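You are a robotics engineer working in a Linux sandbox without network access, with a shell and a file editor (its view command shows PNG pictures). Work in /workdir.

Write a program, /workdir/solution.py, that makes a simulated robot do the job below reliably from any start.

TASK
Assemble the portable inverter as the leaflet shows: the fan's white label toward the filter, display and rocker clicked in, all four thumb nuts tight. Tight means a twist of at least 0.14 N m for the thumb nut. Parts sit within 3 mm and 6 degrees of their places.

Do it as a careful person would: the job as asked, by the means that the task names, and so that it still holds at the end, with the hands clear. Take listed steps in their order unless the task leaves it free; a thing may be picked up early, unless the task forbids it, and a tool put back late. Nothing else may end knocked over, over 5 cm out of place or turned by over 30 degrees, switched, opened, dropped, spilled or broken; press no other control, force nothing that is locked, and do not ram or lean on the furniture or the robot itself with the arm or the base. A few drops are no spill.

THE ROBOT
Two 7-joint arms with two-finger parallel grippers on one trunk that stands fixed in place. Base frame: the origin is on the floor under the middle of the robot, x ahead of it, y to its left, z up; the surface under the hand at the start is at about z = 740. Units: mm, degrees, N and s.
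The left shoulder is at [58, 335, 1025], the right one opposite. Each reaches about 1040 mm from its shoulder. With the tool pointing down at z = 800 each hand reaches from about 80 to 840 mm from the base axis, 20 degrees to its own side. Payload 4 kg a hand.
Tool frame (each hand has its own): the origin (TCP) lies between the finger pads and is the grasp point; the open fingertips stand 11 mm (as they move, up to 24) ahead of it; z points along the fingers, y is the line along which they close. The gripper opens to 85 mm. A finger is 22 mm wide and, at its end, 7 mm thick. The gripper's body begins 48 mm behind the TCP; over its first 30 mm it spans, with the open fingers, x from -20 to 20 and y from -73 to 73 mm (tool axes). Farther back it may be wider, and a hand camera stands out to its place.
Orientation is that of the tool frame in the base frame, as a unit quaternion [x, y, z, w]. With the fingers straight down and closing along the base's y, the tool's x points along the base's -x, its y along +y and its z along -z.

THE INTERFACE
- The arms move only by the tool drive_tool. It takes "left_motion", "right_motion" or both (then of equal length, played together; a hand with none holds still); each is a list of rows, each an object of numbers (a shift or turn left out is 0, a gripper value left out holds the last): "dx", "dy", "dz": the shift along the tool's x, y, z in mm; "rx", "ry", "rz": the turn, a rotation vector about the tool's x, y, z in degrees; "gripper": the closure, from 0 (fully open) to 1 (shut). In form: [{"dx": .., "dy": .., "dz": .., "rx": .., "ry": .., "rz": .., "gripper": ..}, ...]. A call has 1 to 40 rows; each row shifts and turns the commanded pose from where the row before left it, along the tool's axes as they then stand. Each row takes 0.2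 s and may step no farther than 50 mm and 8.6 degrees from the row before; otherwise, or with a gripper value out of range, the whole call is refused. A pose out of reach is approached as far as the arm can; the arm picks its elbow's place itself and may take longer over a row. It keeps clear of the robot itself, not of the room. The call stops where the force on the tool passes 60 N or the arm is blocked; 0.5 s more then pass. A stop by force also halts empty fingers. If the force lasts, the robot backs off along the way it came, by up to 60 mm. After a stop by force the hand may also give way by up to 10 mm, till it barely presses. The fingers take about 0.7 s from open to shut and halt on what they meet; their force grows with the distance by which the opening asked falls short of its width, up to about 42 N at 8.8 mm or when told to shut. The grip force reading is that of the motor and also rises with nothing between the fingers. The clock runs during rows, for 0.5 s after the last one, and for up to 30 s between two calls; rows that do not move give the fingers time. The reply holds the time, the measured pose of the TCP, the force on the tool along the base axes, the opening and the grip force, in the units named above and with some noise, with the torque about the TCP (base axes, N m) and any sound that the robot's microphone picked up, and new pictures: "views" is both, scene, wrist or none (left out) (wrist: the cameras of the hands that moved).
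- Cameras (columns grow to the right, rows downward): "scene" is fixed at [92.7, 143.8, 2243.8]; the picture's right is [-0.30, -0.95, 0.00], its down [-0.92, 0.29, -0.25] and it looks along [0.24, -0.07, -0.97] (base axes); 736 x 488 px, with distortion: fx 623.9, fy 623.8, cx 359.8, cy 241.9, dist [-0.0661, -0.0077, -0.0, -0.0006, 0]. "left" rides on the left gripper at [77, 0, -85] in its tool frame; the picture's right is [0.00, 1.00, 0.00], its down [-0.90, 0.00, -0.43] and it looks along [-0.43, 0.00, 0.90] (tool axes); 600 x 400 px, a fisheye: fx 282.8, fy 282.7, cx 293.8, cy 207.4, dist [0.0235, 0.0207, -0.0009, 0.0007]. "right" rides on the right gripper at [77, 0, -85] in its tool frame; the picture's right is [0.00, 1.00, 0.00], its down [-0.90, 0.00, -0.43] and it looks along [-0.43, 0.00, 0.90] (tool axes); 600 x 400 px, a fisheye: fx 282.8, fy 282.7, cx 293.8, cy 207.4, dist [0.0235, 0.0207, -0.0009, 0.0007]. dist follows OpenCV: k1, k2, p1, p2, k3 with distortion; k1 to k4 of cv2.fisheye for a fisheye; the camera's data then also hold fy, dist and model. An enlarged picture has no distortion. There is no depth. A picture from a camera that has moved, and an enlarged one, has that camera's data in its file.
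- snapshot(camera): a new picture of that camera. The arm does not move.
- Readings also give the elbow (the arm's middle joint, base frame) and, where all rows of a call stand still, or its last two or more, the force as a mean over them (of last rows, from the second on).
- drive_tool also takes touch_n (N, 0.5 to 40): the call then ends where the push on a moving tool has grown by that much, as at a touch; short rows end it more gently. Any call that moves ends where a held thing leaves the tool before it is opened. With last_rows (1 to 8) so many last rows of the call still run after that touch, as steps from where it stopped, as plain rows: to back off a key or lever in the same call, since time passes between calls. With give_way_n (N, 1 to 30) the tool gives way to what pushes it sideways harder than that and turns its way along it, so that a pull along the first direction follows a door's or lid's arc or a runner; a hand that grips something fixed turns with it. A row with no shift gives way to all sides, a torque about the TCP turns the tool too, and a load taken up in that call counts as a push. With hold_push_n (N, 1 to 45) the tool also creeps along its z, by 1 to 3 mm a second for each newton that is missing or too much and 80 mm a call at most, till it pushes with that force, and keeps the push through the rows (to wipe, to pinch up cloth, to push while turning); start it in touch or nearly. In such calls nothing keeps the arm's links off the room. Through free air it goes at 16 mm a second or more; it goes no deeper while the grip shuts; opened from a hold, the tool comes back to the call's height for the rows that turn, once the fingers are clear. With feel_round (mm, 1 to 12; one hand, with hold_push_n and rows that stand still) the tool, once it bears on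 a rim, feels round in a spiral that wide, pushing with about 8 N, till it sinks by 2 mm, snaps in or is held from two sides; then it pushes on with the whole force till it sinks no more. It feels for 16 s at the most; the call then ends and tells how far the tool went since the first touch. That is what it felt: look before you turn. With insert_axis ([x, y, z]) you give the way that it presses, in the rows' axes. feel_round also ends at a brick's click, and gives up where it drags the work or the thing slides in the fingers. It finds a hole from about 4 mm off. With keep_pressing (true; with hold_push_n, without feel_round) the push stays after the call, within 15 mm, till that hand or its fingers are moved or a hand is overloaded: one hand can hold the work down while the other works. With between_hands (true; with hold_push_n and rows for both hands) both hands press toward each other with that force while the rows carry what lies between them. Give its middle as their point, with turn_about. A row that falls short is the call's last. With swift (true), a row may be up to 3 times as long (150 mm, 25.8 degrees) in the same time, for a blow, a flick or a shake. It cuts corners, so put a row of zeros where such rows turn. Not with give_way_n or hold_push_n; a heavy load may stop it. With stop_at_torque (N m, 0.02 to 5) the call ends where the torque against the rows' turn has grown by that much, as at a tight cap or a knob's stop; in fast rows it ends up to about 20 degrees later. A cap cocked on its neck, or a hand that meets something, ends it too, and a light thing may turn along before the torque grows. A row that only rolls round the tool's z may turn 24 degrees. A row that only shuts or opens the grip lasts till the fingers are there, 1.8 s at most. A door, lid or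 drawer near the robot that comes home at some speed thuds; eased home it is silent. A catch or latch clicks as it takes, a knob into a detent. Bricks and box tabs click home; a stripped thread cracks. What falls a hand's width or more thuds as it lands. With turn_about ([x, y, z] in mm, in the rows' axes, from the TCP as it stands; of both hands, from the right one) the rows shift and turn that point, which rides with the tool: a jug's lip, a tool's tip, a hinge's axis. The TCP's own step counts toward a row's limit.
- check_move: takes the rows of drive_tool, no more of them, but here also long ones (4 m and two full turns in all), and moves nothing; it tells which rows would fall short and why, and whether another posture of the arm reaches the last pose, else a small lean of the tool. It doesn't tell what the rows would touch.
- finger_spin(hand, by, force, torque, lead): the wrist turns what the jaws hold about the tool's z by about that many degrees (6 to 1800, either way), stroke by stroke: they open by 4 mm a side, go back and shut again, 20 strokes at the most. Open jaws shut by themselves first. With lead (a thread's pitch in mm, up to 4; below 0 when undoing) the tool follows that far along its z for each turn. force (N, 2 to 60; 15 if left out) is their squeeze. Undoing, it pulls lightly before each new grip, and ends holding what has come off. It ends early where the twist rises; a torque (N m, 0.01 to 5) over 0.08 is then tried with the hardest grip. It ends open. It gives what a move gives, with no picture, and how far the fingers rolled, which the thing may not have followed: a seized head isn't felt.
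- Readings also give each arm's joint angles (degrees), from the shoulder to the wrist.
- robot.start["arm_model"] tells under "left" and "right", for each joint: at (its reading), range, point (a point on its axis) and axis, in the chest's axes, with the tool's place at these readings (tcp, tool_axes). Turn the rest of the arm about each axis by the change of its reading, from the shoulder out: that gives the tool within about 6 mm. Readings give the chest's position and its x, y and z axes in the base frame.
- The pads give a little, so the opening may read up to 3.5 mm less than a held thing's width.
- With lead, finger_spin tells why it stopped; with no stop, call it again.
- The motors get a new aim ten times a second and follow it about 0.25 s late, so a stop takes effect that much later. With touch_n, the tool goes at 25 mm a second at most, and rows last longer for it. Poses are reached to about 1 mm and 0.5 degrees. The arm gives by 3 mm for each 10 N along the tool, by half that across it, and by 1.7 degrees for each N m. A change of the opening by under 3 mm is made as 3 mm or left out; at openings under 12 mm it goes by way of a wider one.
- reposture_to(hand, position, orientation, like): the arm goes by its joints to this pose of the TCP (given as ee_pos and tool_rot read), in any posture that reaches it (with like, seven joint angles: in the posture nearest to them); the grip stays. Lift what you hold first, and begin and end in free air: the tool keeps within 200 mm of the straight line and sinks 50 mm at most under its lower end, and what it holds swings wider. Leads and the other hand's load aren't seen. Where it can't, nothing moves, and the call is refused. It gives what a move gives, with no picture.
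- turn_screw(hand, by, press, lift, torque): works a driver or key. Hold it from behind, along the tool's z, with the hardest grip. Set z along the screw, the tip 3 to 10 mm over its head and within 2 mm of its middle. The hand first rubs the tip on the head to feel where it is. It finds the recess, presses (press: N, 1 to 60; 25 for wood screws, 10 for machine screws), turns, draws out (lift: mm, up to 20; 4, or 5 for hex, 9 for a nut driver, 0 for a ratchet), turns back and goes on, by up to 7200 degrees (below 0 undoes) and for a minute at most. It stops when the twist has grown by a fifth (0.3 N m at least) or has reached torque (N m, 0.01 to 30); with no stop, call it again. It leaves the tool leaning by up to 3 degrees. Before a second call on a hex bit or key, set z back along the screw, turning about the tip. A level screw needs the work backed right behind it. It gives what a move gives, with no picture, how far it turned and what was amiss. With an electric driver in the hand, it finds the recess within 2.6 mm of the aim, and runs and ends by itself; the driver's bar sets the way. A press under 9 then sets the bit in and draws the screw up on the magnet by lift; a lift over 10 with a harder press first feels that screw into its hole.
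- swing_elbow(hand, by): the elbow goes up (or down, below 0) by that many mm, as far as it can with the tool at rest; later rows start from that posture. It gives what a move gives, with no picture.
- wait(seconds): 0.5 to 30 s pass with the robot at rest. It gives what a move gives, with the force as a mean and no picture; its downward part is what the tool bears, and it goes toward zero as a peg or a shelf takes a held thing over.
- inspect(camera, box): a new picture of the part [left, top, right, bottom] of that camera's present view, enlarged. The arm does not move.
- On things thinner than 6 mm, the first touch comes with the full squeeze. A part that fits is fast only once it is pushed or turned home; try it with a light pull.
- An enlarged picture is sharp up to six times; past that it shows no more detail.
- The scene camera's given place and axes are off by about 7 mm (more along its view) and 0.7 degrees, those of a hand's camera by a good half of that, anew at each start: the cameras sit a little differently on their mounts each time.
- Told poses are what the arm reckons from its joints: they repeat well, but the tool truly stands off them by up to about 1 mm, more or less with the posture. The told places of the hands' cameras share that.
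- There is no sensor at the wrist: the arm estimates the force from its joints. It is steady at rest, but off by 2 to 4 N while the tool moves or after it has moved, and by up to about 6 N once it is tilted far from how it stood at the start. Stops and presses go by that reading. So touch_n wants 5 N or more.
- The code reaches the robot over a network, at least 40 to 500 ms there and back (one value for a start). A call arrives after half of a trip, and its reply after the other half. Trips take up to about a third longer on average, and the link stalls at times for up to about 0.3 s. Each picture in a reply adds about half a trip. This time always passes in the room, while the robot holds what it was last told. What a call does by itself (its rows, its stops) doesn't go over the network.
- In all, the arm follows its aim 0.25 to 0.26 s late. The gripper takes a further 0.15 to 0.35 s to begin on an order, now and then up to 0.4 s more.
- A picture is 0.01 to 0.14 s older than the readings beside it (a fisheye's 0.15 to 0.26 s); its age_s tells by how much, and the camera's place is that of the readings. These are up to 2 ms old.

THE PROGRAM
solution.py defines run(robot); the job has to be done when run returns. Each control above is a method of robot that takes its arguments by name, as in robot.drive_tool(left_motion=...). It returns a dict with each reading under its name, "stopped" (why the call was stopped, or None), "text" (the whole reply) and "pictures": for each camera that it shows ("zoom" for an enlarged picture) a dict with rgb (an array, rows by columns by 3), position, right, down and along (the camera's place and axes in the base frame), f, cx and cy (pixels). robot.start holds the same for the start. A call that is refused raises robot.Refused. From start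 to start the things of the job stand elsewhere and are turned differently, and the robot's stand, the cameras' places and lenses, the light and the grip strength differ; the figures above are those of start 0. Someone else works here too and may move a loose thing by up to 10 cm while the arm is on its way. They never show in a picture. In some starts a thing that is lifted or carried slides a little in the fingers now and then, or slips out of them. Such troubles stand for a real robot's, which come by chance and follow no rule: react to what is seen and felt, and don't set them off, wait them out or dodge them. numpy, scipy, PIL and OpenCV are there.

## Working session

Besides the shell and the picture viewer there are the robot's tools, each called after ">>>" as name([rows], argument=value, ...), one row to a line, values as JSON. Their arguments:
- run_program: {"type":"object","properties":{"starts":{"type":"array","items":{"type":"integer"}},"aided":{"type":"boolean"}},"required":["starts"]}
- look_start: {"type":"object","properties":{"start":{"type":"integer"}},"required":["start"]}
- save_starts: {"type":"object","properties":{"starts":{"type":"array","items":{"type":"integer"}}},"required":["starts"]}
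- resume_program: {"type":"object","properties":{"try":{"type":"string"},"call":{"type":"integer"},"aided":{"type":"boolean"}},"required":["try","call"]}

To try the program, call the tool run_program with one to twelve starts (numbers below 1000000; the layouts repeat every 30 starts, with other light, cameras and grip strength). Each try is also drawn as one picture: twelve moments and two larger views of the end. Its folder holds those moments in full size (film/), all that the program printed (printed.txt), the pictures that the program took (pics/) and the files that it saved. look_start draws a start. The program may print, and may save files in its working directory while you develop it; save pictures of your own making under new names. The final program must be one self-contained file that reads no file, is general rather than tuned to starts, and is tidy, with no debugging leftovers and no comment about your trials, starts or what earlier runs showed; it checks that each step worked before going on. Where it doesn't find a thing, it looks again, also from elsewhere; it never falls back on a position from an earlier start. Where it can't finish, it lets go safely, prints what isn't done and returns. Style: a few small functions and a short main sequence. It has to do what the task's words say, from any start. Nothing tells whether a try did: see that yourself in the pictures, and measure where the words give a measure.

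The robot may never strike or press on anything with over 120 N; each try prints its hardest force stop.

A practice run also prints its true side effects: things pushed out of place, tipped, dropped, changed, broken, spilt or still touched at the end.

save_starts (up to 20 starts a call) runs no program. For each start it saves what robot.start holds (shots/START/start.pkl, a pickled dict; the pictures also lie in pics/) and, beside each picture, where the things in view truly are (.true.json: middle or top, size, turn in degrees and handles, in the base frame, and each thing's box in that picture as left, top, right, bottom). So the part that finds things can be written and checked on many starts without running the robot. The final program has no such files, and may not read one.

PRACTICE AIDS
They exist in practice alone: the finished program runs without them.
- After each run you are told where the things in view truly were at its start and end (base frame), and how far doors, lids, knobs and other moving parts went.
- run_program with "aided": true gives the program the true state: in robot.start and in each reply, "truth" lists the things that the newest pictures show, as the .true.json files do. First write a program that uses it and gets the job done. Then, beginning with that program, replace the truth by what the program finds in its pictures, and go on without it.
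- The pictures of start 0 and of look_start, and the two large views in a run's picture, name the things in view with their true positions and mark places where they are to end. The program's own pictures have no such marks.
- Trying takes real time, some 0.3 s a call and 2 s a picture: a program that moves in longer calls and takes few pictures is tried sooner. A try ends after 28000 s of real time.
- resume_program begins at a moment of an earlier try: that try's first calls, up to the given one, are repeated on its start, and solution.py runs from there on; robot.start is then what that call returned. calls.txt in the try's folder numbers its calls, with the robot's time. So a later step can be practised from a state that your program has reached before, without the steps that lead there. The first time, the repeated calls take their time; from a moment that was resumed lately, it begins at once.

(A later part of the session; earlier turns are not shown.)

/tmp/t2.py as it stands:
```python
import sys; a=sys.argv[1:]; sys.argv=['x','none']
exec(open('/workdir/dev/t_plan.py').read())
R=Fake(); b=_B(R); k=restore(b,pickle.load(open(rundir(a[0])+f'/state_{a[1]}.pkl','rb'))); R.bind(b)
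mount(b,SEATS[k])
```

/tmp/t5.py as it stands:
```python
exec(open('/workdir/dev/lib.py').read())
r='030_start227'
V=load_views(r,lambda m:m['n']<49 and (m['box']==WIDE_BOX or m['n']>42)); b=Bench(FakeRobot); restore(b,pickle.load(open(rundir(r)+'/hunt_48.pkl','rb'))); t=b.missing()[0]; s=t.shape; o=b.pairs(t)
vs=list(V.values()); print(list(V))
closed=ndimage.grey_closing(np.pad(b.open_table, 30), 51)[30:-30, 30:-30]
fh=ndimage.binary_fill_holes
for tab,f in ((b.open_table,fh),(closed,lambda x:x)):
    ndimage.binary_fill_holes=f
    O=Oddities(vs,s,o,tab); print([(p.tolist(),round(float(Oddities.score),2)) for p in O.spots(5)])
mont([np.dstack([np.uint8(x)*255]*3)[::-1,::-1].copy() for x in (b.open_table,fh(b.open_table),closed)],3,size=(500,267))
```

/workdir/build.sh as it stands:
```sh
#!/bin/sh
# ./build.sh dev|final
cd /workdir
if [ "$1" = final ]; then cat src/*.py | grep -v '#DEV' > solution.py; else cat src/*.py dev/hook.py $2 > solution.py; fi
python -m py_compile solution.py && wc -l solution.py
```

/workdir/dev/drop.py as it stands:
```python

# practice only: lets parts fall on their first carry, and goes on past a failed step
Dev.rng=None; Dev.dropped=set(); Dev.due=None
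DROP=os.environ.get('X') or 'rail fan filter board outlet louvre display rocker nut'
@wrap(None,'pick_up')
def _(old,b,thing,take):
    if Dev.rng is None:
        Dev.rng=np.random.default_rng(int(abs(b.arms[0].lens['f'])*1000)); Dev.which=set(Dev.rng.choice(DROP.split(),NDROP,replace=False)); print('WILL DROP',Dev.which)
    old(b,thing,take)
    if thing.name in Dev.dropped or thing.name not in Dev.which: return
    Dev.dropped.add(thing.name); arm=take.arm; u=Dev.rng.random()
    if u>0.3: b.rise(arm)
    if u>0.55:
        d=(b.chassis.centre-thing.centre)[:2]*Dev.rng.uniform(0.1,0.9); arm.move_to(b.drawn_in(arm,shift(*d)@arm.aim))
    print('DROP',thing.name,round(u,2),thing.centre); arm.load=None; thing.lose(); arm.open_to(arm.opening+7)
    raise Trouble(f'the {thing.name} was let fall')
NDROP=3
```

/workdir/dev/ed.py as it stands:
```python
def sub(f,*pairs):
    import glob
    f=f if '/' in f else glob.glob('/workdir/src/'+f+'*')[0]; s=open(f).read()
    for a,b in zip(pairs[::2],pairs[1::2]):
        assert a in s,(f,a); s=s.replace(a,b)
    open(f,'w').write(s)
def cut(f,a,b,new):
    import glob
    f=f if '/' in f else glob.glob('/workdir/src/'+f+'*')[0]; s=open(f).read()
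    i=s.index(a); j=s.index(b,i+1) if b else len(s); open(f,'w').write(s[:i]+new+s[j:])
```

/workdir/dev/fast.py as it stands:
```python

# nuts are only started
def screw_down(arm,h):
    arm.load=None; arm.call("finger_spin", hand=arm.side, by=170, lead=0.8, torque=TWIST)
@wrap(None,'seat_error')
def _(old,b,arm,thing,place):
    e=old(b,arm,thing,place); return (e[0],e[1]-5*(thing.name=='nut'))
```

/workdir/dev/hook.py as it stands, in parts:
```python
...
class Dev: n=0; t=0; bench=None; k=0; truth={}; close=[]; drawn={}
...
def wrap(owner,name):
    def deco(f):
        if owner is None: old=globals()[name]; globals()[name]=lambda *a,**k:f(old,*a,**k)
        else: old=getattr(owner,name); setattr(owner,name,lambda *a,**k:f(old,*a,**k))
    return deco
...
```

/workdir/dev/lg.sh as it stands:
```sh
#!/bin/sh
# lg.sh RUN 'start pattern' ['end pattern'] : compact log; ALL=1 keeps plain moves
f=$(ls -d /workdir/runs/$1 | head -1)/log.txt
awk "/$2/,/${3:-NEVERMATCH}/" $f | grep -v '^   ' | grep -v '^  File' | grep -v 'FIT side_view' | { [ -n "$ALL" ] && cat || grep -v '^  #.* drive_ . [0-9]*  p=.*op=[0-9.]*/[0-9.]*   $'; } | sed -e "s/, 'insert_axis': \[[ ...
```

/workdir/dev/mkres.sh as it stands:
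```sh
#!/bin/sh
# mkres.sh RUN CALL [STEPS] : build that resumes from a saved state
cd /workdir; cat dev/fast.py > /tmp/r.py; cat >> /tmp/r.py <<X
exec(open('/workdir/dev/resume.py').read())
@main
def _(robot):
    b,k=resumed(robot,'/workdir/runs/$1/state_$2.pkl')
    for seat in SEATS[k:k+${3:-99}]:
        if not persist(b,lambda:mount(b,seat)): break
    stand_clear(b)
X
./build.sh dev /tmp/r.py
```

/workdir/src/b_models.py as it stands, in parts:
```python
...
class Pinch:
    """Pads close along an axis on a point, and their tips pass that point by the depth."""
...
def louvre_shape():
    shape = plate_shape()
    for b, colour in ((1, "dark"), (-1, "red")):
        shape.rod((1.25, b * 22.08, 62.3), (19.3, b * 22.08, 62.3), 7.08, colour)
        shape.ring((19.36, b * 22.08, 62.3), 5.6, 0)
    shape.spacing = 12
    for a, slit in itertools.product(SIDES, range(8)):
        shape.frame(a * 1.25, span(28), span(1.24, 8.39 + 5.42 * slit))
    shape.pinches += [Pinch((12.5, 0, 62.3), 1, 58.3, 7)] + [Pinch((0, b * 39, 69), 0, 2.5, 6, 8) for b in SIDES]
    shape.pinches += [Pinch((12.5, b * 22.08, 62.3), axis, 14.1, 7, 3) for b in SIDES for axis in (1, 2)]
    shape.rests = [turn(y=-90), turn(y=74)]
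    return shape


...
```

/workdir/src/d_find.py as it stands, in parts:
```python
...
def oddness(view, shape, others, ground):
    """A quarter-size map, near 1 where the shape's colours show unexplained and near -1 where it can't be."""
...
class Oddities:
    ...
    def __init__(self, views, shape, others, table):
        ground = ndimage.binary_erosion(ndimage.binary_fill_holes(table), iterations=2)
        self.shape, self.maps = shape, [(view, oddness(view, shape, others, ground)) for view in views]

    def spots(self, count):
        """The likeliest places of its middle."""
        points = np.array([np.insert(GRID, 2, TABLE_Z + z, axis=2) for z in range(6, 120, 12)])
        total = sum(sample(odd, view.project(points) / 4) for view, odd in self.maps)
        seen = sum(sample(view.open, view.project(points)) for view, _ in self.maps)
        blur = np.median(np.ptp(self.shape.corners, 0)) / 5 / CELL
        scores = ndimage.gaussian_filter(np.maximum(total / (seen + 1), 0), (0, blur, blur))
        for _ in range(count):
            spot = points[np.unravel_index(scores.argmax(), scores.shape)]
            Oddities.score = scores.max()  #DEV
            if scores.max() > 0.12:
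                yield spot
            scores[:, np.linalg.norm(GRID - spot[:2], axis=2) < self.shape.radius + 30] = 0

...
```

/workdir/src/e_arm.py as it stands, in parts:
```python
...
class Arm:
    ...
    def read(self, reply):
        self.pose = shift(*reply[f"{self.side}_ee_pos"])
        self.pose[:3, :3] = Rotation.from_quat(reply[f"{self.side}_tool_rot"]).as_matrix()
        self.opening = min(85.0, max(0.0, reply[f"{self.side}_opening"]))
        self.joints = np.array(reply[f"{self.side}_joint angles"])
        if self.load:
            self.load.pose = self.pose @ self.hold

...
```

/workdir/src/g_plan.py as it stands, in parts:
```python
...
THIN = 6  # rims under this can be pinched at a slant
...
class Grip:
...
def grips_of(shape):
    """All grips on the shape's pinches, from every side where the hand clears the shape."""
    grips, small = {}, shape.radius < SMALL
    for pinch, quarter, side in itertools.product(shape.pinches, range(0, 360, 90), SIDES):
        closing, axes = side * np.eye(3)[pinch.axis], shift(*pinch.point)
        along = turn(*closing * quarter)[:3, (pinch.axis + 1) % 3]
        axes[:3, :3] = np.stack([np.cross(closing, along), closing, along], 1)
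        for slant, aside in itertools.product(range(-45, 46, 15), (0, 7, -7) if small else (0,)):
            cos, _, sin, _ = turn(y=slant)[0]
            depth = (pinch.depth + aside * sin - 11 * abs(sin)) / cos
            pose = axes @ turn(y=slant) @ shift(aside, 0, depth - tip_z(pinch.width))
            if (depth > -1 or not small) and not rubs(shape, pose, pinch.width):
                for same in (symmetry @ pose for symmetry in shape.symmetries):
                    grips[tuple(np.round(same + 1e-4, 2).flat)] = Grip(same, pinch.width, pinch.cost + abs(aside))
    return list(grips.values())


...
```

View /tmp/a.png

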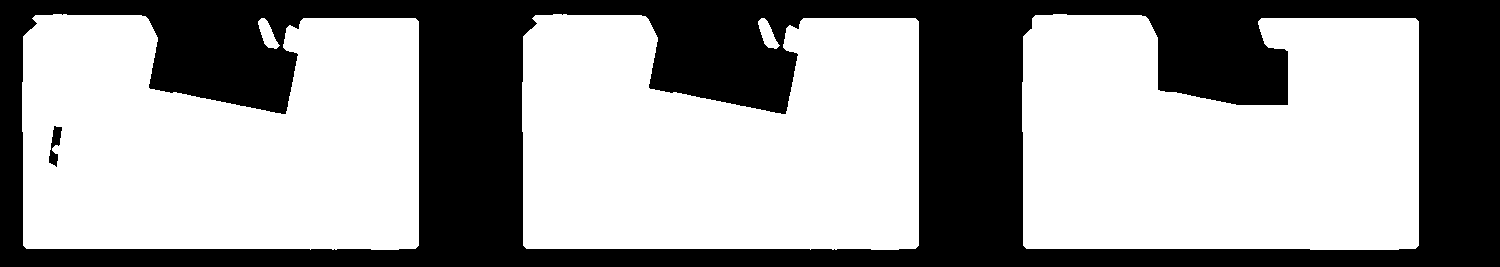

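```bash
cd /workdir && export OMP_NUM_THREADS=1 OPENBLAS_NUM_THREADS=1; cat > /tmp/e.py <<'E'
exec(open('/workdir/dev/ed.py').read())
sub('d','''        self.shape, self.maps = shape, [(view, oddness(view, shape, others, ground)) for view in views]
''','''        self.shape, self.maps = shape, [(view, oddness(view, shape, others, ground)) for view in views]
        self.inland = ndimage.binary_erosion(ground, iterations=8)
''','''        scores = ndimage.gaussian_filter(np.maximum(total / (seen + 1), 0), (0, blur, blur))''','''        scores = ndimage.gaussian_filter(np.maximum(total / (seen + 1), 0) * self.inland, (0, blur, blur))''')
sub('b','Pinch((0, b * 39, 69), 0, 2.5, 6, 8)','Pinch((0, b * 37, 67), 0, 2.5, 7, 8)')
sub('g','''                    grips[tuple(np.round(same + 1e-4, 2).flat)] = Grip(same, pinch.width, pinch.cost + abs(aside))''','''                    grips[tuple(np.round(same + 1e-4, 2).flat)] = Grip(same, pinch.width, cost)''',
'''            if (depth > -1 or not small) and''','''            cost = pinch.cost + abs(aside) + abs(slant) / 5 * (pinch.width < THIN)
            if (depth > -1 or not small) and''')
E
python /tmp/e.py; python /tmp/t5.py | sed -n 2p; python /tmp/t2.py 030_start216 353;echo; python /tmp/t2.py 031_start227 224; echo; python /tmp/t2.py 031_start227 352; dev/mkres.sh 030_start216 353 1
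```

```text
[([518.0, 375.0, 818.0], 0.4), ([563.0, 339.0, 758.0], 0.29), ([398.0, 426.0, 746.0], 0.28), ([368.0, -150.0, 746.0], 0.27), ([521.0, 330.0, 794.0], 0.18)]
  louvre LEAN -48 [ 0. 40. 66.] [ 0.   -0.97  0.26] 59 [r w2 t48 e65 [l w2 t34 e112 > t72 e101 j-35 air] > t0 e69 j-37]
  louvre LEAN 32 [  0. -40.  68.] [ 0.    0.97 -0.26] 46 [r w2 t55 e101 [l w2 t35 e107 > t40 e104 j-80 air] > t0 e100 j-10]
  louvre LEAN 32 [  0. -40.  68.] [ 0.    0.97 -0.26] 45 [r w2 t55 e112 [l w2 t35 e107 > t40 e104 j-80 air] > t0 e100 j-10]2126 solution.py
```

>>> resume_program(try="030_start216", call=353)

```text
start 216: the program ran to its end; ended at 669 s after 62 calls; force stops 0; side effects: none; picture: runs/032_start216/film.png
truly, at the start (base frame, mm): inverter chassis middle [514.0, 46.0, 786.0], turned -95.0 degrees; board rail middle [412.0, 48.0, 749.0], turned 83.0 degrees; board rail middle [353.0, 40.0, 749.0], turned 80.0 degrees; tested circuit board middle [372.0, 300.0, 764.0], turned -3.0 degrees; case fan middle [447.0, -169.0, 770.0], turned -56.0 degrees; air filter middle [600.0, -205.0, 777.0], turned -99.0 degrees; louvred end plate middle [423.0, -333.0, 744.0], turned -131.0 degrees; outlet end plate middle [607.0, -154.0, 785.0], turned -99.0 degrees; inverter cover middle [643.0, 392.0, 795.0], turned -14.0 degrees; thumb nut middle [320.0, -213.0, 746.0], turned 167.0 degrees; thumb nut middle [335.0, -91.0, 746.0], turned -123.0 degrees; thumb nut middle [389.0, -397.0, 746.0], turned 131.0 degrees; thumb nut middle [394.0, -226.0, 746.0], turned -44.0 degrees; display module middle [577.0, -339.0, 749.0], turned 100.0 degrees; power rocker middle [648.0, 30.0, 751.0], turned -158.0 degrees; plate stand middle [600.0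, -205.0, 758.0], turned -99.0 degrees
truly, at the end (base frame, mm): inverter chassis middle [512.0, 43.0, 786.0], turned -96.0 degrees; board rail middle [552.0, 47.0, 755.0], turned -96.0 degrees; board rail middle [474.0, 55.0, 755.0], turned 84.0 degrees; tested circuit board middle [513.0, 51.0, 778.0], turned 174.0 degrees; case fan middle [502.0, -52.0, 776.0], turned 27.0 degrees; air filter middle [500.0, -69.0, 776.0], turned -96.0 degrees; louvred end plate middle [499.0, -84.0, 784.0], turned -96.0 degrees; outlet end plate middle [524.0, 158.0, 784.0], turned -96.0 degrees; inverter cover middle [643.0, 392.0, 795.0], turned -14.0 degrees; thumb nut middle [320.0, -213.0, 746.0], turned 167.0 degrees; thumb nut middle [335.0, -91.0, 746.0], turned -123.0 degrees; thumb nut middle [389.0, -397.0, 746.0], turned 131.0 degrees; thumb nut middle [394.0, -226.0, 746.0], turned -44.0 degrees; display module middle [577.0, -339.0, 749.0], turned 100.0 degrees; power rocker middle [648.0, 30.0, 751.0], turned -158.0 degrees; plate stand middle [600.0, -205.0, 758.0], turned -99.0 degrees
```

```bash
cd /workdir && python dev/sum.py '032*';  ALL=1 dev/lg.sh '032*' 'STEP' | grep -E 'TAKE|T8|Trou|STOP|HUNTED louvre|/[1-9][0-9]\.' | cut -c1-175 | head -12
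```

```text
## 032_start216 L6
 | louvre@2 [r2 t48] H(-0.6,0.1,0.2) E(-1.7,-2.9) | !== END call=62 t=669.3 real=128 cpu=6
TAKE louvre right w=2.5 tilt=48 cost=59.3 lean=-48 grip=[ 0. 56.16 61.87 58.11 58.11 -75.73]
 #12 t=586.7 drive_ r 7 T8.0 p=[447.8, -378.1, 773.2] F=[0.6, -1.2, 2.9] op=25.2/0.1 
 #13 t=588.1 drive_ r 1 p=[449.7, -378.1, 777.6] F=[3.2, -2.2, 10.1] op=10.1/41.7 
 #14 t=589.8 drive_ r 5 p=[447.1, -377.2, 809.3] F=[0.0, 0.3, 3.7] op=3.6/37.7 
 #15 t=591.8 drive_ r 7 p=[447.5, -378.3, 962.1] F=[1.2, -1.5, -0.4] op=2.5/36.2 
 #16 t=597.7 repost r p=[438.6, -84.0, 1063.1] F=[0.4, -4.5, -1.4] op=2.5/35.9 [ -5 33 0 101 -64 91 -32] 
 #17 t=598.8 drive_ r 2 p=[441.4, -35.2, 1062.7] F=[0.3, -4.6, -0.6] op=2.5/35.9 
 #29 t=618.7 drive_ l 7 T8.0 p=[425.3, 25.4, 1048.4] F=[-0.2, -2.0, 2.0] op=11.5/0.0 
 #30 t=619.8 drive_ l 1 p=[425.7, 25.6, 1048.5] F=[0.9, -1.7, 2.0] op=2.5/35.9 
 #36 t=635.0 repost l p=[499.9, -76.1, 966.1] F=[-0.8, -0.7, 1.8] op=2.5/36.0 [ 43 44 1 56 -1 80 -36] 
 #43 t=641.4 drive_ l 3 p=[500.5, -75.6, 931.9] F=[-0.8, -0.6, 1.3] op=2.5/36.5 
 #44 t=643.1 drive_ l 5 T8.0 p=[500.9, -75.6, 911.8] F=[-2.3, 0.0, 1.9] op=2.5/36.4 
```

```bash
cd /workdir && python - <<'E'
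exec(open('/workdir/dev/ed.py').read())
sub('/workdir/dev/drop.py',"louvre display","louvre cover display",'NDROP=3','''NDROP=6
@wrap(None,'persist')
def _(old,b,step,tries=4):
    if not old(b,step,tries): print('Trouble: GAVE UP'); Dev.k+=1
    return Dev.k<2''')
E
cat dev/fast.py dev/drop.py > /tmp/x.py; ./build.sh dev /tmp/x.py
```

```text
2140 solution.py
```

>>> run_program(starts=[242,243,244,245,248,249])

```text
start 242: the program ran to its end; ended at 1903 s after 1008 calls; force stops 0; side effects: none; picture: runs/033_start242/film.png
truly, at the start (base frame, mm): inverter chassis middle [523.0, -58.0, 786.0], turned -95.0 degrees; board rail middle [425.0, -9.0, 749.0], turned 88.0 degrees; board rail middle [359.0, -57.0, 749.0], turned 75.0 degrees; tested circuit board middle [427.0, 268.0, 764.0], turned 133.0 degrees; case fan middle [391.0, -234.0, 770.0], turned -98.0 degrees; air filter middle [593.0, -305.0, 777.0], turned -86.0 degrees; louvred end plate middle [506.0, -312.0, 754.0], turned -176.0 degrees; outlet end plate middle [590.0, -253.0, 785.0], turned -86.0 degrees; inverter cover middle [601.0, 277.0, 795.0], turned -89.0 degrees; thumb nut middle [425.0, -481.0, 746.0], turned 63.0 degrees; thumb nut middle [375.0, -363.0, 746.0], turned 21.0 degrees; thumb nut middle [636.0, -21.0, 746.0], turned -163.0 degrees; thumb nut middle [676.0, -90.0, 746.0], turned -143.0 degrees; display module middle [518.0, -469.0, 749.0], turned -109.0 degrees; power rocker middle [623.0, -455.0, 751.0], turned -159.0 degrees; plate stand middle [593.0, -305.0, 758.0], turned -86.0 degrees
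truly, at the end (base frame, mm): inverter chassis middle [523.0, -58.0, 786.0], turned -95.0 degrees; board rail middle [563.0, -53.0, 755.0], turned -95.0 degrees; board rail middle [485.0, -47.0, 755.0], turned 85.0 degrees; tested circuit board middle [523.0, -50.0, 778.0], turned 175.0 degrees; case fan middle [515.0, -154.0, 776.0], turned 20.0 degrees; air filter middle [514.0, -170.0, 776.0], turned -94.0 degrees; louvred end plate middle [513.0, -186.0, 784.0], turned -95.0 degrees; outlet end plate middle [533.0, 57.0, 784.0], turned -94.0 degrees; inverter cover middle [523.0, -57.0, 801.0], turned -95.0 degrees; thumb nut middle [582.0, 56.0, 835.0], turned -43.0 degrees; thumb nut middle [464.0, -173.0, 835.0], turned -150.0 degrees; thumb nut middle [483.0, 65.0, 835.0], turned 26.0 degrees; thumb nut middle [562.0, -181.0, 835.0], turned -54.0 degrees; display module middle [530.0, 22.0, 823.0], turned -95.0 degrees; power rocker middle [516.0, -137.0, 824.0], turned -96.0 degrees; plate stand middle [593.0, -306.0, 758.0], turned -86.0 degrees

start 243: the program ran to its end; ended at 2490 s after 954 calls; force stops 0; side effects: none; picture: runs/033_start243/film.png
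truly, at the start (base frame, mm): inverter chassis middle [529.0, -59.0, 786.0], turned -69.0 degrees; board rail middle [376.0, -56.0, 749.0], turned -81.0 degrees; board rail middle [291.0, -14.0, 749.0], turned 97.0 degrees; tested circuit board middle [359.0, 150.0, 764.0], turned 92.0 degrees; case fan middle [365.0, -260.0, 770.0], turned -94.0 degrees; air filter middle [489.0, -314.0, 777.0], turned -79.0 degrees; louvred end plate middle [536.0, -405.0, 755.0], turned -79.0 degrees; outlet end plate middle [479.0, -264.0, 785.0], turned -79.0 degrees; inverter cover middle [546.0, 313.0, 795.0], turned -99.0 degrees; thumb nut middle [477.0, -503.0, 746.0], turned -18.0 degrees; thumb nut middle [709.0, -304.0, 746.0], turned 176.0 degrees; thumb nut middle [277.0, -151.0, 746.0], turned -24.0 degrees; thumb nut middle [371.0, -388.0, 746.0], turned 134.0 degrees; display module middle [333.0, -198.0, 749.0], turned 10.0 degrees; power rocker middle [354.0, -519.0, 751.0], turned -155.0 degrees; plate stand middle [489.0, -314.0, 758.0], turned -79.0 degrees
truly, at the end (base frame, mm): inverter chassis middle [530.0, -58.0, 786.0], turned -69.0 degrees; board rail middle [564.0, -36.0, 755.0], turned -69.0 degrees; board rail middle [491.0, -64.0, 755.0], turned 111.0 degrees; tested circuit board middle [527.0, -51.0, 778.0], turned -159.0 degrees; case fan middle [494.0, -163.0, 762.0], turned 141.0 degrees; air filter middle [377.0, -14.0, 742.0], turned 32.0 degrees; louvred end plate middle [536.0, -405.0, 755.0], turned -79.0 degrees; outlet end plate middle [479.0, -265.0, 785.0], turned -79.0 degrees; inverter cover middle [546.0, 313.0, 795.0], turned -99.0 degrees; thumb nut middle [477.0, -503.0, 746.0], turned -18.0 degrees; thumb nut middle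 [709.0, -304.0, 746.0], turned 176.0 degrees; thumb nut middle [277.0, -151.0, 746.0], turned -24.0 degrees; thumb nut middle [371.0, -389.0, 746.0], turned 133.0 degrees; display module middle [328.0, -198.0, 749.0], turned 6.0 degrees; power rocker middle [354.0, -519.0, 751.0], turned -155.0 degrees; plate stand middle [490.0, -315.0, 758.0], turned -79.0 degrees

start 244: the program ran to its end; ended at 1850 s after 983 calls; force stops 0; side effects: none; picture: runs/033_start244/film.png
truly, at the start (base frame, mm): inverter chassis middle [582.0, 87.0, 786.0], turned -70.0 degrees; board rail middle [443.0, 97.0, 749.0], turned -90.0 degrees; board rail middle [363.0, 94.0, 749.0], turned -101.0 degrees; tested circuit board middle [417.0, 404.0, 764.0], turned 41.0 degrees; case fan middle [453.0, -207.0, 770.0], turned -87.0 degrees; air filter middle [595.0, -203.0, 777.0], turned -91.0 degrees; louvred end plate middle [554.0, -369.0, 750.0], turned -85.0 degrees; outlet end plate middle [596.0, -152.0, 785.0], turned -91.0 degrees; inverter cover middle [618.0, 458.0, 795.0], turned 105.0 degrees; thumb nut middle [417.0, -261.0, 746.0], turned 85.0 degrees; thumb nut middle [685.0, -230.0, 746.0], turned -113.0 degrees; thumb nut middle [358.0, -351.0, 746.0], turned -167.0 degrees; thumb nut middle [370.0, -104.0, 746.0], turned -3.0 degrees; display module middle [445.0, -115.0, 749.0], turned -4.0 degrees; power rocker middle [415.0, -51.0, 751.0], turned 82.0 degrees; plate stand middle [595.0, -203.0, 758.0], turned -91.0 degrees
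truly, at the end (base frame, mm): inverter chassis middle [582.0, 87.0, 786.0], turned -70.0 degrees; board rail middle [616.0, 108.0, 755.0], turned -70.0 degrees; board rail middle [542.0, 81.0, 755.0], turned 110.0 degrees; tested circuit board middle [579.0, 94.0, 778.0], turned -160.0 degrees; case fan middle [587.0, -130.0, 777.0], turned 102.0 degrees; air filter middle [621.0, -18.0, 776.0], turned -70.0 degrees; louvred end plate middle [626.0, -33.0, 784.0], turned -70.0 degrees; outlet end plate middle [542.0, 195.0, 784.0], turned -70.0 degrees; inverter cover middle [582.0, 88.0, 801.0], turned -70.0 degrees; thumb nut middle [577.0, -42.0, 835.0], turned -85.0 degrees; thumb nut middle [670.0, -7.0, 835.0], turned 73.0 degrees; thumb nut middle [587.0, 216.0, 835.0], turned 21.0 degrees; thumb nut middle [494.0, 182.0, 835.0], turned -171.0 degrees; display module middle [554.0, 163.0, 823.0], turned 110.0 degrees; power rocker middle [610.0, 13.0, 824.0], turned 110.0 degrees; plate stand middle [595.0, -203.0, 758.0], turned -91.0 degrees

start 245: the program ran to its end; ended at 2305 s after 1078 calls; force stops 0; side effects: none; picture: runs/033_start245/film.png
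truly, at the start (base frame, mm): inverter chassis middle [627.0, 85.0, 786.0], turned -73.0 degrees; board rail middle [484.0, 108.0, 749.0], turned -101.0 degrees; board rail middle [397.0, 152.0, 749.0], turned -89.0 degrees; tested circuit board middle [457.0, 311.0, 764.0], turned -93.0 degrees; case fan middle [474.0, -95.0, 770.0], turned -96.0 degrees; air filter middle [633.0, -158.0, 777.0], turned -90.0 degrees; louvred end plate middle [500.0, -224.0, 750.0], turned -161.0 degrees; outlet end plate middle [633.0, -107.0, 785.0], turned -90.0 degrees; inverter cover middle [625.0, 515.0, 795.0], turned 59.0 degrees; thumb nut middle [620.0, -376.0, 746.0], turned 84.0 degrees; thumb nut middle [419.0, -242.0, 746.0], turned -149.0 degrees; thumb nut middle [722.0, -102.0, 746.0], turned -55.0 degrees; thumb nut middle [492.0, -406.0, 746.0], turned 92.0 degrees; display module middle [483.0, -18.0, 749.0], turned -167.0 degrees; power rocker middle [414.0, -31.0, 751.0], turned 68.0 degrees; inverter leaflet middle [858.0, 175.0, 873.0], turned -91.0 degrees
truly, at the end (base frame, mm): inverter chassis middle [608.0, 84.0, 786.0], turned -81.0 degrees; board rail middle [645.0, 97.0, 755.0], turned -81.0 degrees; board rail middle [568.0, 85.0, 755.0], turned 99.0 degrees; tested circuit board middle [607.0, 92.0, 778.0], turned -171.0 degrees; case fan middle [623.0, -11.0, 776.0], turned 38.0 degrees; air filter middle [625.0, -27.0, 776.0], turned -81.0 degrees; louvred end plate middle [628.0, -43.0, 784.0], turned -81.0 degrees; outlet end plate middle [590.0, 198.0, 784.0], turned -81.0 degrees; inverter cover middle [608.0, 83.0, 801.0], turned -81.0 degrees; thumb nut middle [577.0, -42.0, 835.0], turned -86.0 degrees; thumb nut middle [540.0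, 194.0, 835.0], turned 67.0 degrees; thumb nut middle [675.0, -26.0, 835.0], turned 127.0 degrees; thumb nut middle [638.0, 209.0, 835.0], turned -80.0 degrees; display module middle [596.0, 162.0, 823.0], turned 99.0 degrees; power rocker middle [515.0, 145.0, 751.0], turned 98.0 degrees; plate stand middle [633.0, -158.0, 758.0], turned -90.0 degrees

start 248: the program ran to its end; ended at 2623 s after 1228 calls; force stops 0; side effects: none; picture: runs/033_start248/film.png
truly, at the start (base frame, mm): inverter chassis middle [617.0, 84.0, 786.0], turned 123.0 degrees; board rail middle [470.0, 96.0, 749.0], turned -91.0 degrees; board rail middle [400.0, 163.0, 749.0], turned -65.0 degrees; tested circuit board middle [478.0, 414.0, 764.0], turned 146.0 degrees; case fan middle [404.0, 27.0, 770.0], turned -71.0 degrees; air filter middle [633.0, -158.0, 777.0], turned -90.0 degrees; louvred end plate middle [580.0, -319.0, 750.0], turned 60.0 degrees; outlet end plate middle [633.0, -107.0, 785.0], turned -90.0 degrees; inverter cover middle [658.0, 457.0, 795.0], turned -81.0 degrees; thumb nut middle [383.0, -127.0, 746.0], turned -114.0 degrees; thumb nut middle [483.0, -99.0, 746.0], turned 67.0 degrees; thumb nut middle [811.0, -199.0, 746.0], turned 40.0 degrees; thumb nut middle [499.0, -144.0, 746.0], turned 168.0 degrees; display module middle [413.0, -228.0, 749.0], turned -36.0 degrees; power rocker middle [472.0, -423.0, 751.0], turned 4.0 degrees; plate stand middle [633.0, -158.0, 758.0], turned -90.0 degrees
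truly, at the end (base frame, mm): inverter chassis middle [594.0, 84.0, 786.0], turned 109.0 degrees; board rail middle [560.0, 63.0, 755.0], turned 109.0 degrees; board rail middle [634.0, 89.0, 755.0], turned -71.0 degrees; tested circuit board middle [597.0, 76.0, 778.0], turned 19.0 degrees; case fan middle [427.0, 6.0, 750.0], turned 25.0 degrees; air filter middle [558.0, 189.0, 776.0], turned 109.0 degrees; louvred end plate middle [553.0, 205.0, 784.0], turned 109.0 degrees; outlet end plate middle [632.0, -26.0, 784.0], turned 109.0 degrees; inverter cover middle [594.0, 84.0, 801.0], turned 109.0 degrees; thumb nut middle [602.0, 212.0, 835.0], turned 74.0 degrees; thumb nut middle [509.0, 180.0, 835.0], turned -112.0 degrees; thumb nut middle [586.0, -45.0, 835.0], turned -103.0 degrees; thumb nut middle [679.0, -13.0, 835.0], turned -2.0 degrees; display module middle [620.0, 9.0, 823.0], turned 109.0 degrees; power rocker middle [569.0, 160.0, 824.0], turned 109.0 degrees; plate stand middle [633.0, -161.0, 758.0], turned -90.0 degrees

start 249: the program ran to its end; ended at 1906 s after 1034 calls; force stops 0; side effects: none; picture: runs/033_start249/film.png
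truly, at the start (base frame, mm): inverter chassis middle [624.0, 49.0, 786.0], turned 89.0 degrees; board rail middle [459.0, -76.0, 749.0], turned 87.0 degrees; board rail middle [472.0, 145.0, 749.0], turned 84.0 degrees; tested circuit board middle [504.0, 354.0, 764.0], turned -11.0 degrees; case fan middle [518.0, -157.0, 770.0], turned -85.0 degrees; air filter middle [698.0, -214.0, 777.0], turned -96.0 degrees; louvred end plate middle [528.0, -329.0, 750.0], turned 120.0 degrees; outlet end plate middle [703.0, -162.0, 785.0], turned -96.0 degrees; inverter cover middle [725.0, 383.0, 795.0], turned 18.0 degrees; thumb nut middle [554.0, -449.0, 746.0], turned -156.0 degrees; thumb nut middle [429.0, -307.0, 746.0], turned -135.0 degrees; thumb nut middle [518.0, 48.0, 746.0], turned 1.0 degrees; thumb nut middle [721.0, -368.0, 746.0], turned 60.0 degrees; display module middle [580.0, -229.0, 749.0], turned 42.0 degrees; power rocker middle [652.0, -346.0, 751.0], turned 43.0 degrees; plate stand middle [698.0, -214.0, 758.0], turned -96.0 degrees
truly, at the end (base frame, mm): inverter chassis middle [624.0, 49.0, 786.0], turned 89.0 degrees; board rail middle [663.0, 40.0, 755.0], turned -91.0 degrees; board rail middle [585.0, 41.0, 755.0], turned 89.0 degrees; tested circuit board middle [625.0, 40.0, 778.0], turned -1.0 degrees; case fan middle [626.0, 145.0, 776.0], turned -163.0 degrees; air filter middle [626.0, 161.0, 776.0], turned -91.0 degrees; louvred end plate middle [626.0, 177.0, 784.0], turned 89.0 degrees; outlet end plate middle [623.0, -66.0, 784.0], turned 89.0 degrees; inverter cover middle [625.0, 50.0, 801.0], turned 89.0 degrees; thumb nut middle [554.0, -449.0, 746.0], turned -156.0 degrees; thumb nut middle [429.0, -307.0,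 746.0], turned -135.0 degrees; thumb nut middle [520.0, 18.0, 746.0], turned 4.0 degrees; thumb nut middle [721.0, -368.0, 746.0], turned 60.0 degrees; display module middle [624.0, -30.0, 823.0], turned 89.0 degrees; power rocker middle [468.0, -45.0, 751.0], turned 180.0 degrees; plate stand middle [698.0, -214.0, 758.0], turned -96.0 degrees
```

```bash
cd /workdir && cat > dev/dsum.sh <<'E'
for d in /workdir/runs/$1; do echo "## $(basename $d)"; grep -E '^(DROP|HUNTED|TAKE|Trouble|== END|Not done|Traceback|[A-Za-z]*Error)' $d/log.txt | sed -E -e 's/^TAKE ([a-z]+) (.)[a-z]+ w=([0-9]+)[.0-9]* tilt=([0-9]+) cost=[0-9.]+ lean=(-?[0-9]+).*/\1[\2\3 t\4 l\5]/' -e 's/ l0\]/]/' -e 's/array//g' -e 's/^DROP ([a-z]+) ([0-9.]+).*/\n DROP \1 \2/' -e '/was let fall/d' -e 's/HUNTED/H/' -e 's/Trouble: /!/' -e 's/[()]//g' -e 's/\.,/,/g' -e 's/, +/,/g' -e 's/\[ +/[/g' | tr '\n' ' ' | sed 's/  DROP/\n DROP/g'; echo; done
E
sh dev/dsum.sh '033*'
```

```text
## 033_start242
rail[r16 t0] rail[l16 t0] fan[r20 t0] 
 DROP fan 0.77 H fan [424,-188,770.],[0,0,1.] fan[r20 t0] filter[r3 t0] 
 DROP filter 0.34 H filter [593,-305,777.],[0,0,1.] filter[r3 t0] board[l51 t0] 
 DROP board 0.35 H board [425,269,764.],[0,0,1.] board[l51 t0] outlet[r2 t0] !the outlet slipped from the fingers H outlet [590,-253,785.],[0,0,1.] outlet[r2 t0] 
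 DROP outlet 0.32 H outlet [590,-254,785.],[0,0,1.] outlet[r2 t0] louvre[r14 t38] cover[l15 t0] !the cover slipped from the fingers H cover [603,276,794.],[0,0,1.] cover[l15 t0] display[r31 t0] rocker[r31 t0] !the rocker slipped from the fingers H rocker [624,-454,751.],[0,0,1.] rocker[r24 t0] nut[r22 t0] 
 DROP nut 0.79 H nut [637,-87,748.],[0.32,0.51,0.8 ] nut[r22 t24] nut[r22 t0] nut[l22 t0] nut[r22 t0] nut[r22 t0] == END call=1008 t=1902.9 real=2332 cpu=211 
## 033_start243
rail[r16 t0] rail[r16 t0] fan[r20 t15] 
 DROP fan 0.77 H fan [329,-105,770.],[0,0,1.] fan[r20 t0] filter[r3 t0] 
 DROP filter 0.34 H filter [396,-370,749.],[0.98,-0.16,-0.1 ] H nut [371,-388,746.],[0,0,1.] filter[r60 t26] !the filter does not sit in its place !the filter slipped from the fingers H filter [588,-220,742.],[-1,0,0.] filter[r60 t45] !the filter does not sit in its place !GAVE UP board[l51 t15] 
 DROP board 0.35 H board [357,147,764.],[0,0,1.] board[l51 t15] !the board slipped from the fingers H board [355,148,764.],[0,0,1.] board[l51 t15] outlet[r2 t0] !the outlet is not where it should be H chassis None H outlet [480,-265,785.],[0,0,1.] H chassis None H outlet [480,-265,785.],[0,0,1.] !the chassis is not in sight H chassis None H chassis [569,-129,829.],[-0.34,0.21,-0.92] H outlet [479,-265,785.],[0,0,1.] !no hand gets at the outlet and its place H chassis [530,-59,786.],[0,0,1.] outlet[r2 t15] !the outlet is not where it should be !GAVE UP Not done: outlet,louvre,cover,display,rocker,nut,nut,nut,nut == END call=953 t=2490.2 real=4089 cpu=615 
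## 033_start244
rail[l16 t0] rail[l16 t0] fan[r20 t0] 
 DROP fan 0.77 H fan [586,-130,776.],[-0.  ,-1.  ,-0.01] !no hand gets at the fan and its place !no hand gets at the fan and its place !no hand gets at the fan and its place !GAVE UP filter[r3 t0] 
 DROP filter 0.34 H filter [596,-203,777.],[0,0,1.] filter[r3 t0] board[l51 t0] 
 DROP board 0.35 H board [420,409,764.],[0,0,1.] board[l51 t0] outlet[l2 t15] 
 DROP outlet 0.32 H outlet [595,-152,785.],[0,0,1.] outlet[l2 t15] louvre[r58 t1] louvre[r58 t30] cover[l15 t0] display[l31 t0] rocker[l31 t0] 
 DROP rocker 0.6 H chassis [583,85,797.],[0,0,1.] H rocker [539,68,836.],[0.96,0.  ,0.3 ] rocker[l31 t28] rocker[l31 t0] nut[r22 t0] 
 DROP nut 0.18 H nut [685,-231,746.],[0,0,1.] nut[r22 t0] nut[l22 t0] nut[r22 t0] nut[r22 t15] nut[l22 t0] == END call=983 t=1849.9 real=2364 cpu=260 
## 033_start245
rail[l16 t0] rail[l16 t0] fan[r20 t0] 
 DROP fan 0.77 H fan [576,-83,771.],[-0.52,0.  ,-0.85] fan[r60 t1] filter[r3 t0] 
 DROP filter 0.34 H filter [798,-154,771.],[-0.01,-0.  ,-1.  ] filter[r3 t15] board[l51 t0] 
 DROP board 0.35 H board [455,314,764.],[0,0,1.] board[l51 t0] !something is in the way of the board H board [455,314,764.],[0,0,1.] board[l51 t0] outlet[l2 t15] 
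 DROP outlet 0.32 H outlet [633,-107,785.],[0,0,1.] outlet[l2 t15] louvre[r58 t2] louvre[r58 t30] cover[l15 t0] display[l31 t0] rocker[l31 t0] 
 DROP rocker 0.6 H rocker [515,146,751.],[0,0,-1.] rocker[l24 t0] !the rocker is not where it should be H rocker [515,146,751.],[0,0,-1.] rocker[l24 t0] !the rocker is not where it should be H rocker [515,146,751.],[0,0,-1.] rocker[l24 t0] !the rocker is not where it should be !GAVE UP nut[r22 t0] 
 DROP nut 0.18 H rocker [514,146,751.],[0,0,-1.] H nut [721,-103,746.],[0,0,1.] nut[r22 t0] nut[r22 t0] nut[r22 t0] nut[r22 t15] nut[l22 t0] == END call=1077 t=2304.9 real=2730 cpu=265 
## 033_start248
rail[l16 t0] rail[l16 t0] fan[l20 t0] 
 DROP fan 0.77 H fan [468,-9,750.],[-1,0,0.] fan[r60 t30 l-4] !the fan lies another way than it seemed H nut [482,-99,746.],[0,0,1.] fan[r60 t30] !the fan is not where it should be fan[r60 t10] !the fan is not where it should be !GAVE UP filter[r3 t15] 
 DROP filter 0.34 H filter [632,-160,777.],[0,0,1.] H fan [427,6,750.],[-1,-0,0.] filter[r3 t15] !the filter is not where it should be H filter [651,-157,788.],[-0.  ,0.64,-0.76] filter[r3 t10] board[l51 t0] !the board is not where it should be H board [477,474,764.],[0,0,1.] board[l51 t0] 
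 DROP board 0.35 H board [469,476,764.],[0,0,1.] board[l51 t0] !the board slipped from the fingers H board [461,480,764.],[0,0,1.] board[l51 t0] outlet[r2 t0] 
 DROP outlet 0.32 H outlet [631,-108,785.],[0,0,1.] outlet[r2 t0] louvre[r58 t0] louvre[l58 t45] cover[l15 t0] !the cover slipped from the fingers H cover [651,459,794.],[0,0,1.] cover[l15 t0] display[r31 t0] rocker[r24 t15] 
 DROP rocker 0.6 H rocker [553,-46,751.],[0,0,1.] H nut [809,-199,746.],[0,0,1.] rocker[l31 t17 l8] rocker[l31 t0] nut[l22 t0] 
 DROP nut 0.18 H nut [481,-99,746.],[0,0,1.] nut[l22 t0] nut[r22 t0] nut[r22 t0] nut[l22 t0] nut[r22 t15] nut[r22 t0] == END call=1226 t=2623.4 real=3147 cpu=415 
## 033_start249
H board [504,354,764.],[0,0,1.] rail[l16 t0] rail[l16 t0] !the rail is not where it should be H rail [460,-175,749.],[0,0,1.] rail[r16 t15] fan[l20 t0] 
 DROP fan 0.77 H fan [547,-103,770.],[0,0,1.] fan[l20 t0] filter[r3 t15] 
 DROP filter 0.34 H filter [692,-215,777.],[0,0,1.] filter[r3 t15] filter[l3 t18] filter[l3 t18] board[l51 t15] 
 DROP board 0.35 H board [511,354,764.],[0,0,1.] board[l51 t15] outlet[r2 t0] 
 DROP outlet 0.32 H outlet [698,-163,802.],[-0.05,0.21,0.98] outlet[r2 t13] louvre[r58 t0] louvre[l58 t45] cover[l15 t0] display[r31 t0] rocker[r31 t0] 
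 DROP rocker 0.6 H rocker [592,-117,751.],[0,0,-1.] rocker[r31 t16 l-4] !it found no way there; nothing moved rocker[r24 t0] !it found no way there; nothing moved rocker[r24 t0] !it found no way there; nothing moved !GAVE UP nut[l22 t0] 
 DROP nut 0.18 H nut [520,17,743.],[-0.11,0.04,0.99] !no hand gets at the nut and its place !no hand gets at the nut and its place !no hand gets at the nut and its place !GAVE UP Not done: nut,nut,nut,nut == END call=1021 t=1905.8 real=2410 cpu=253 
```

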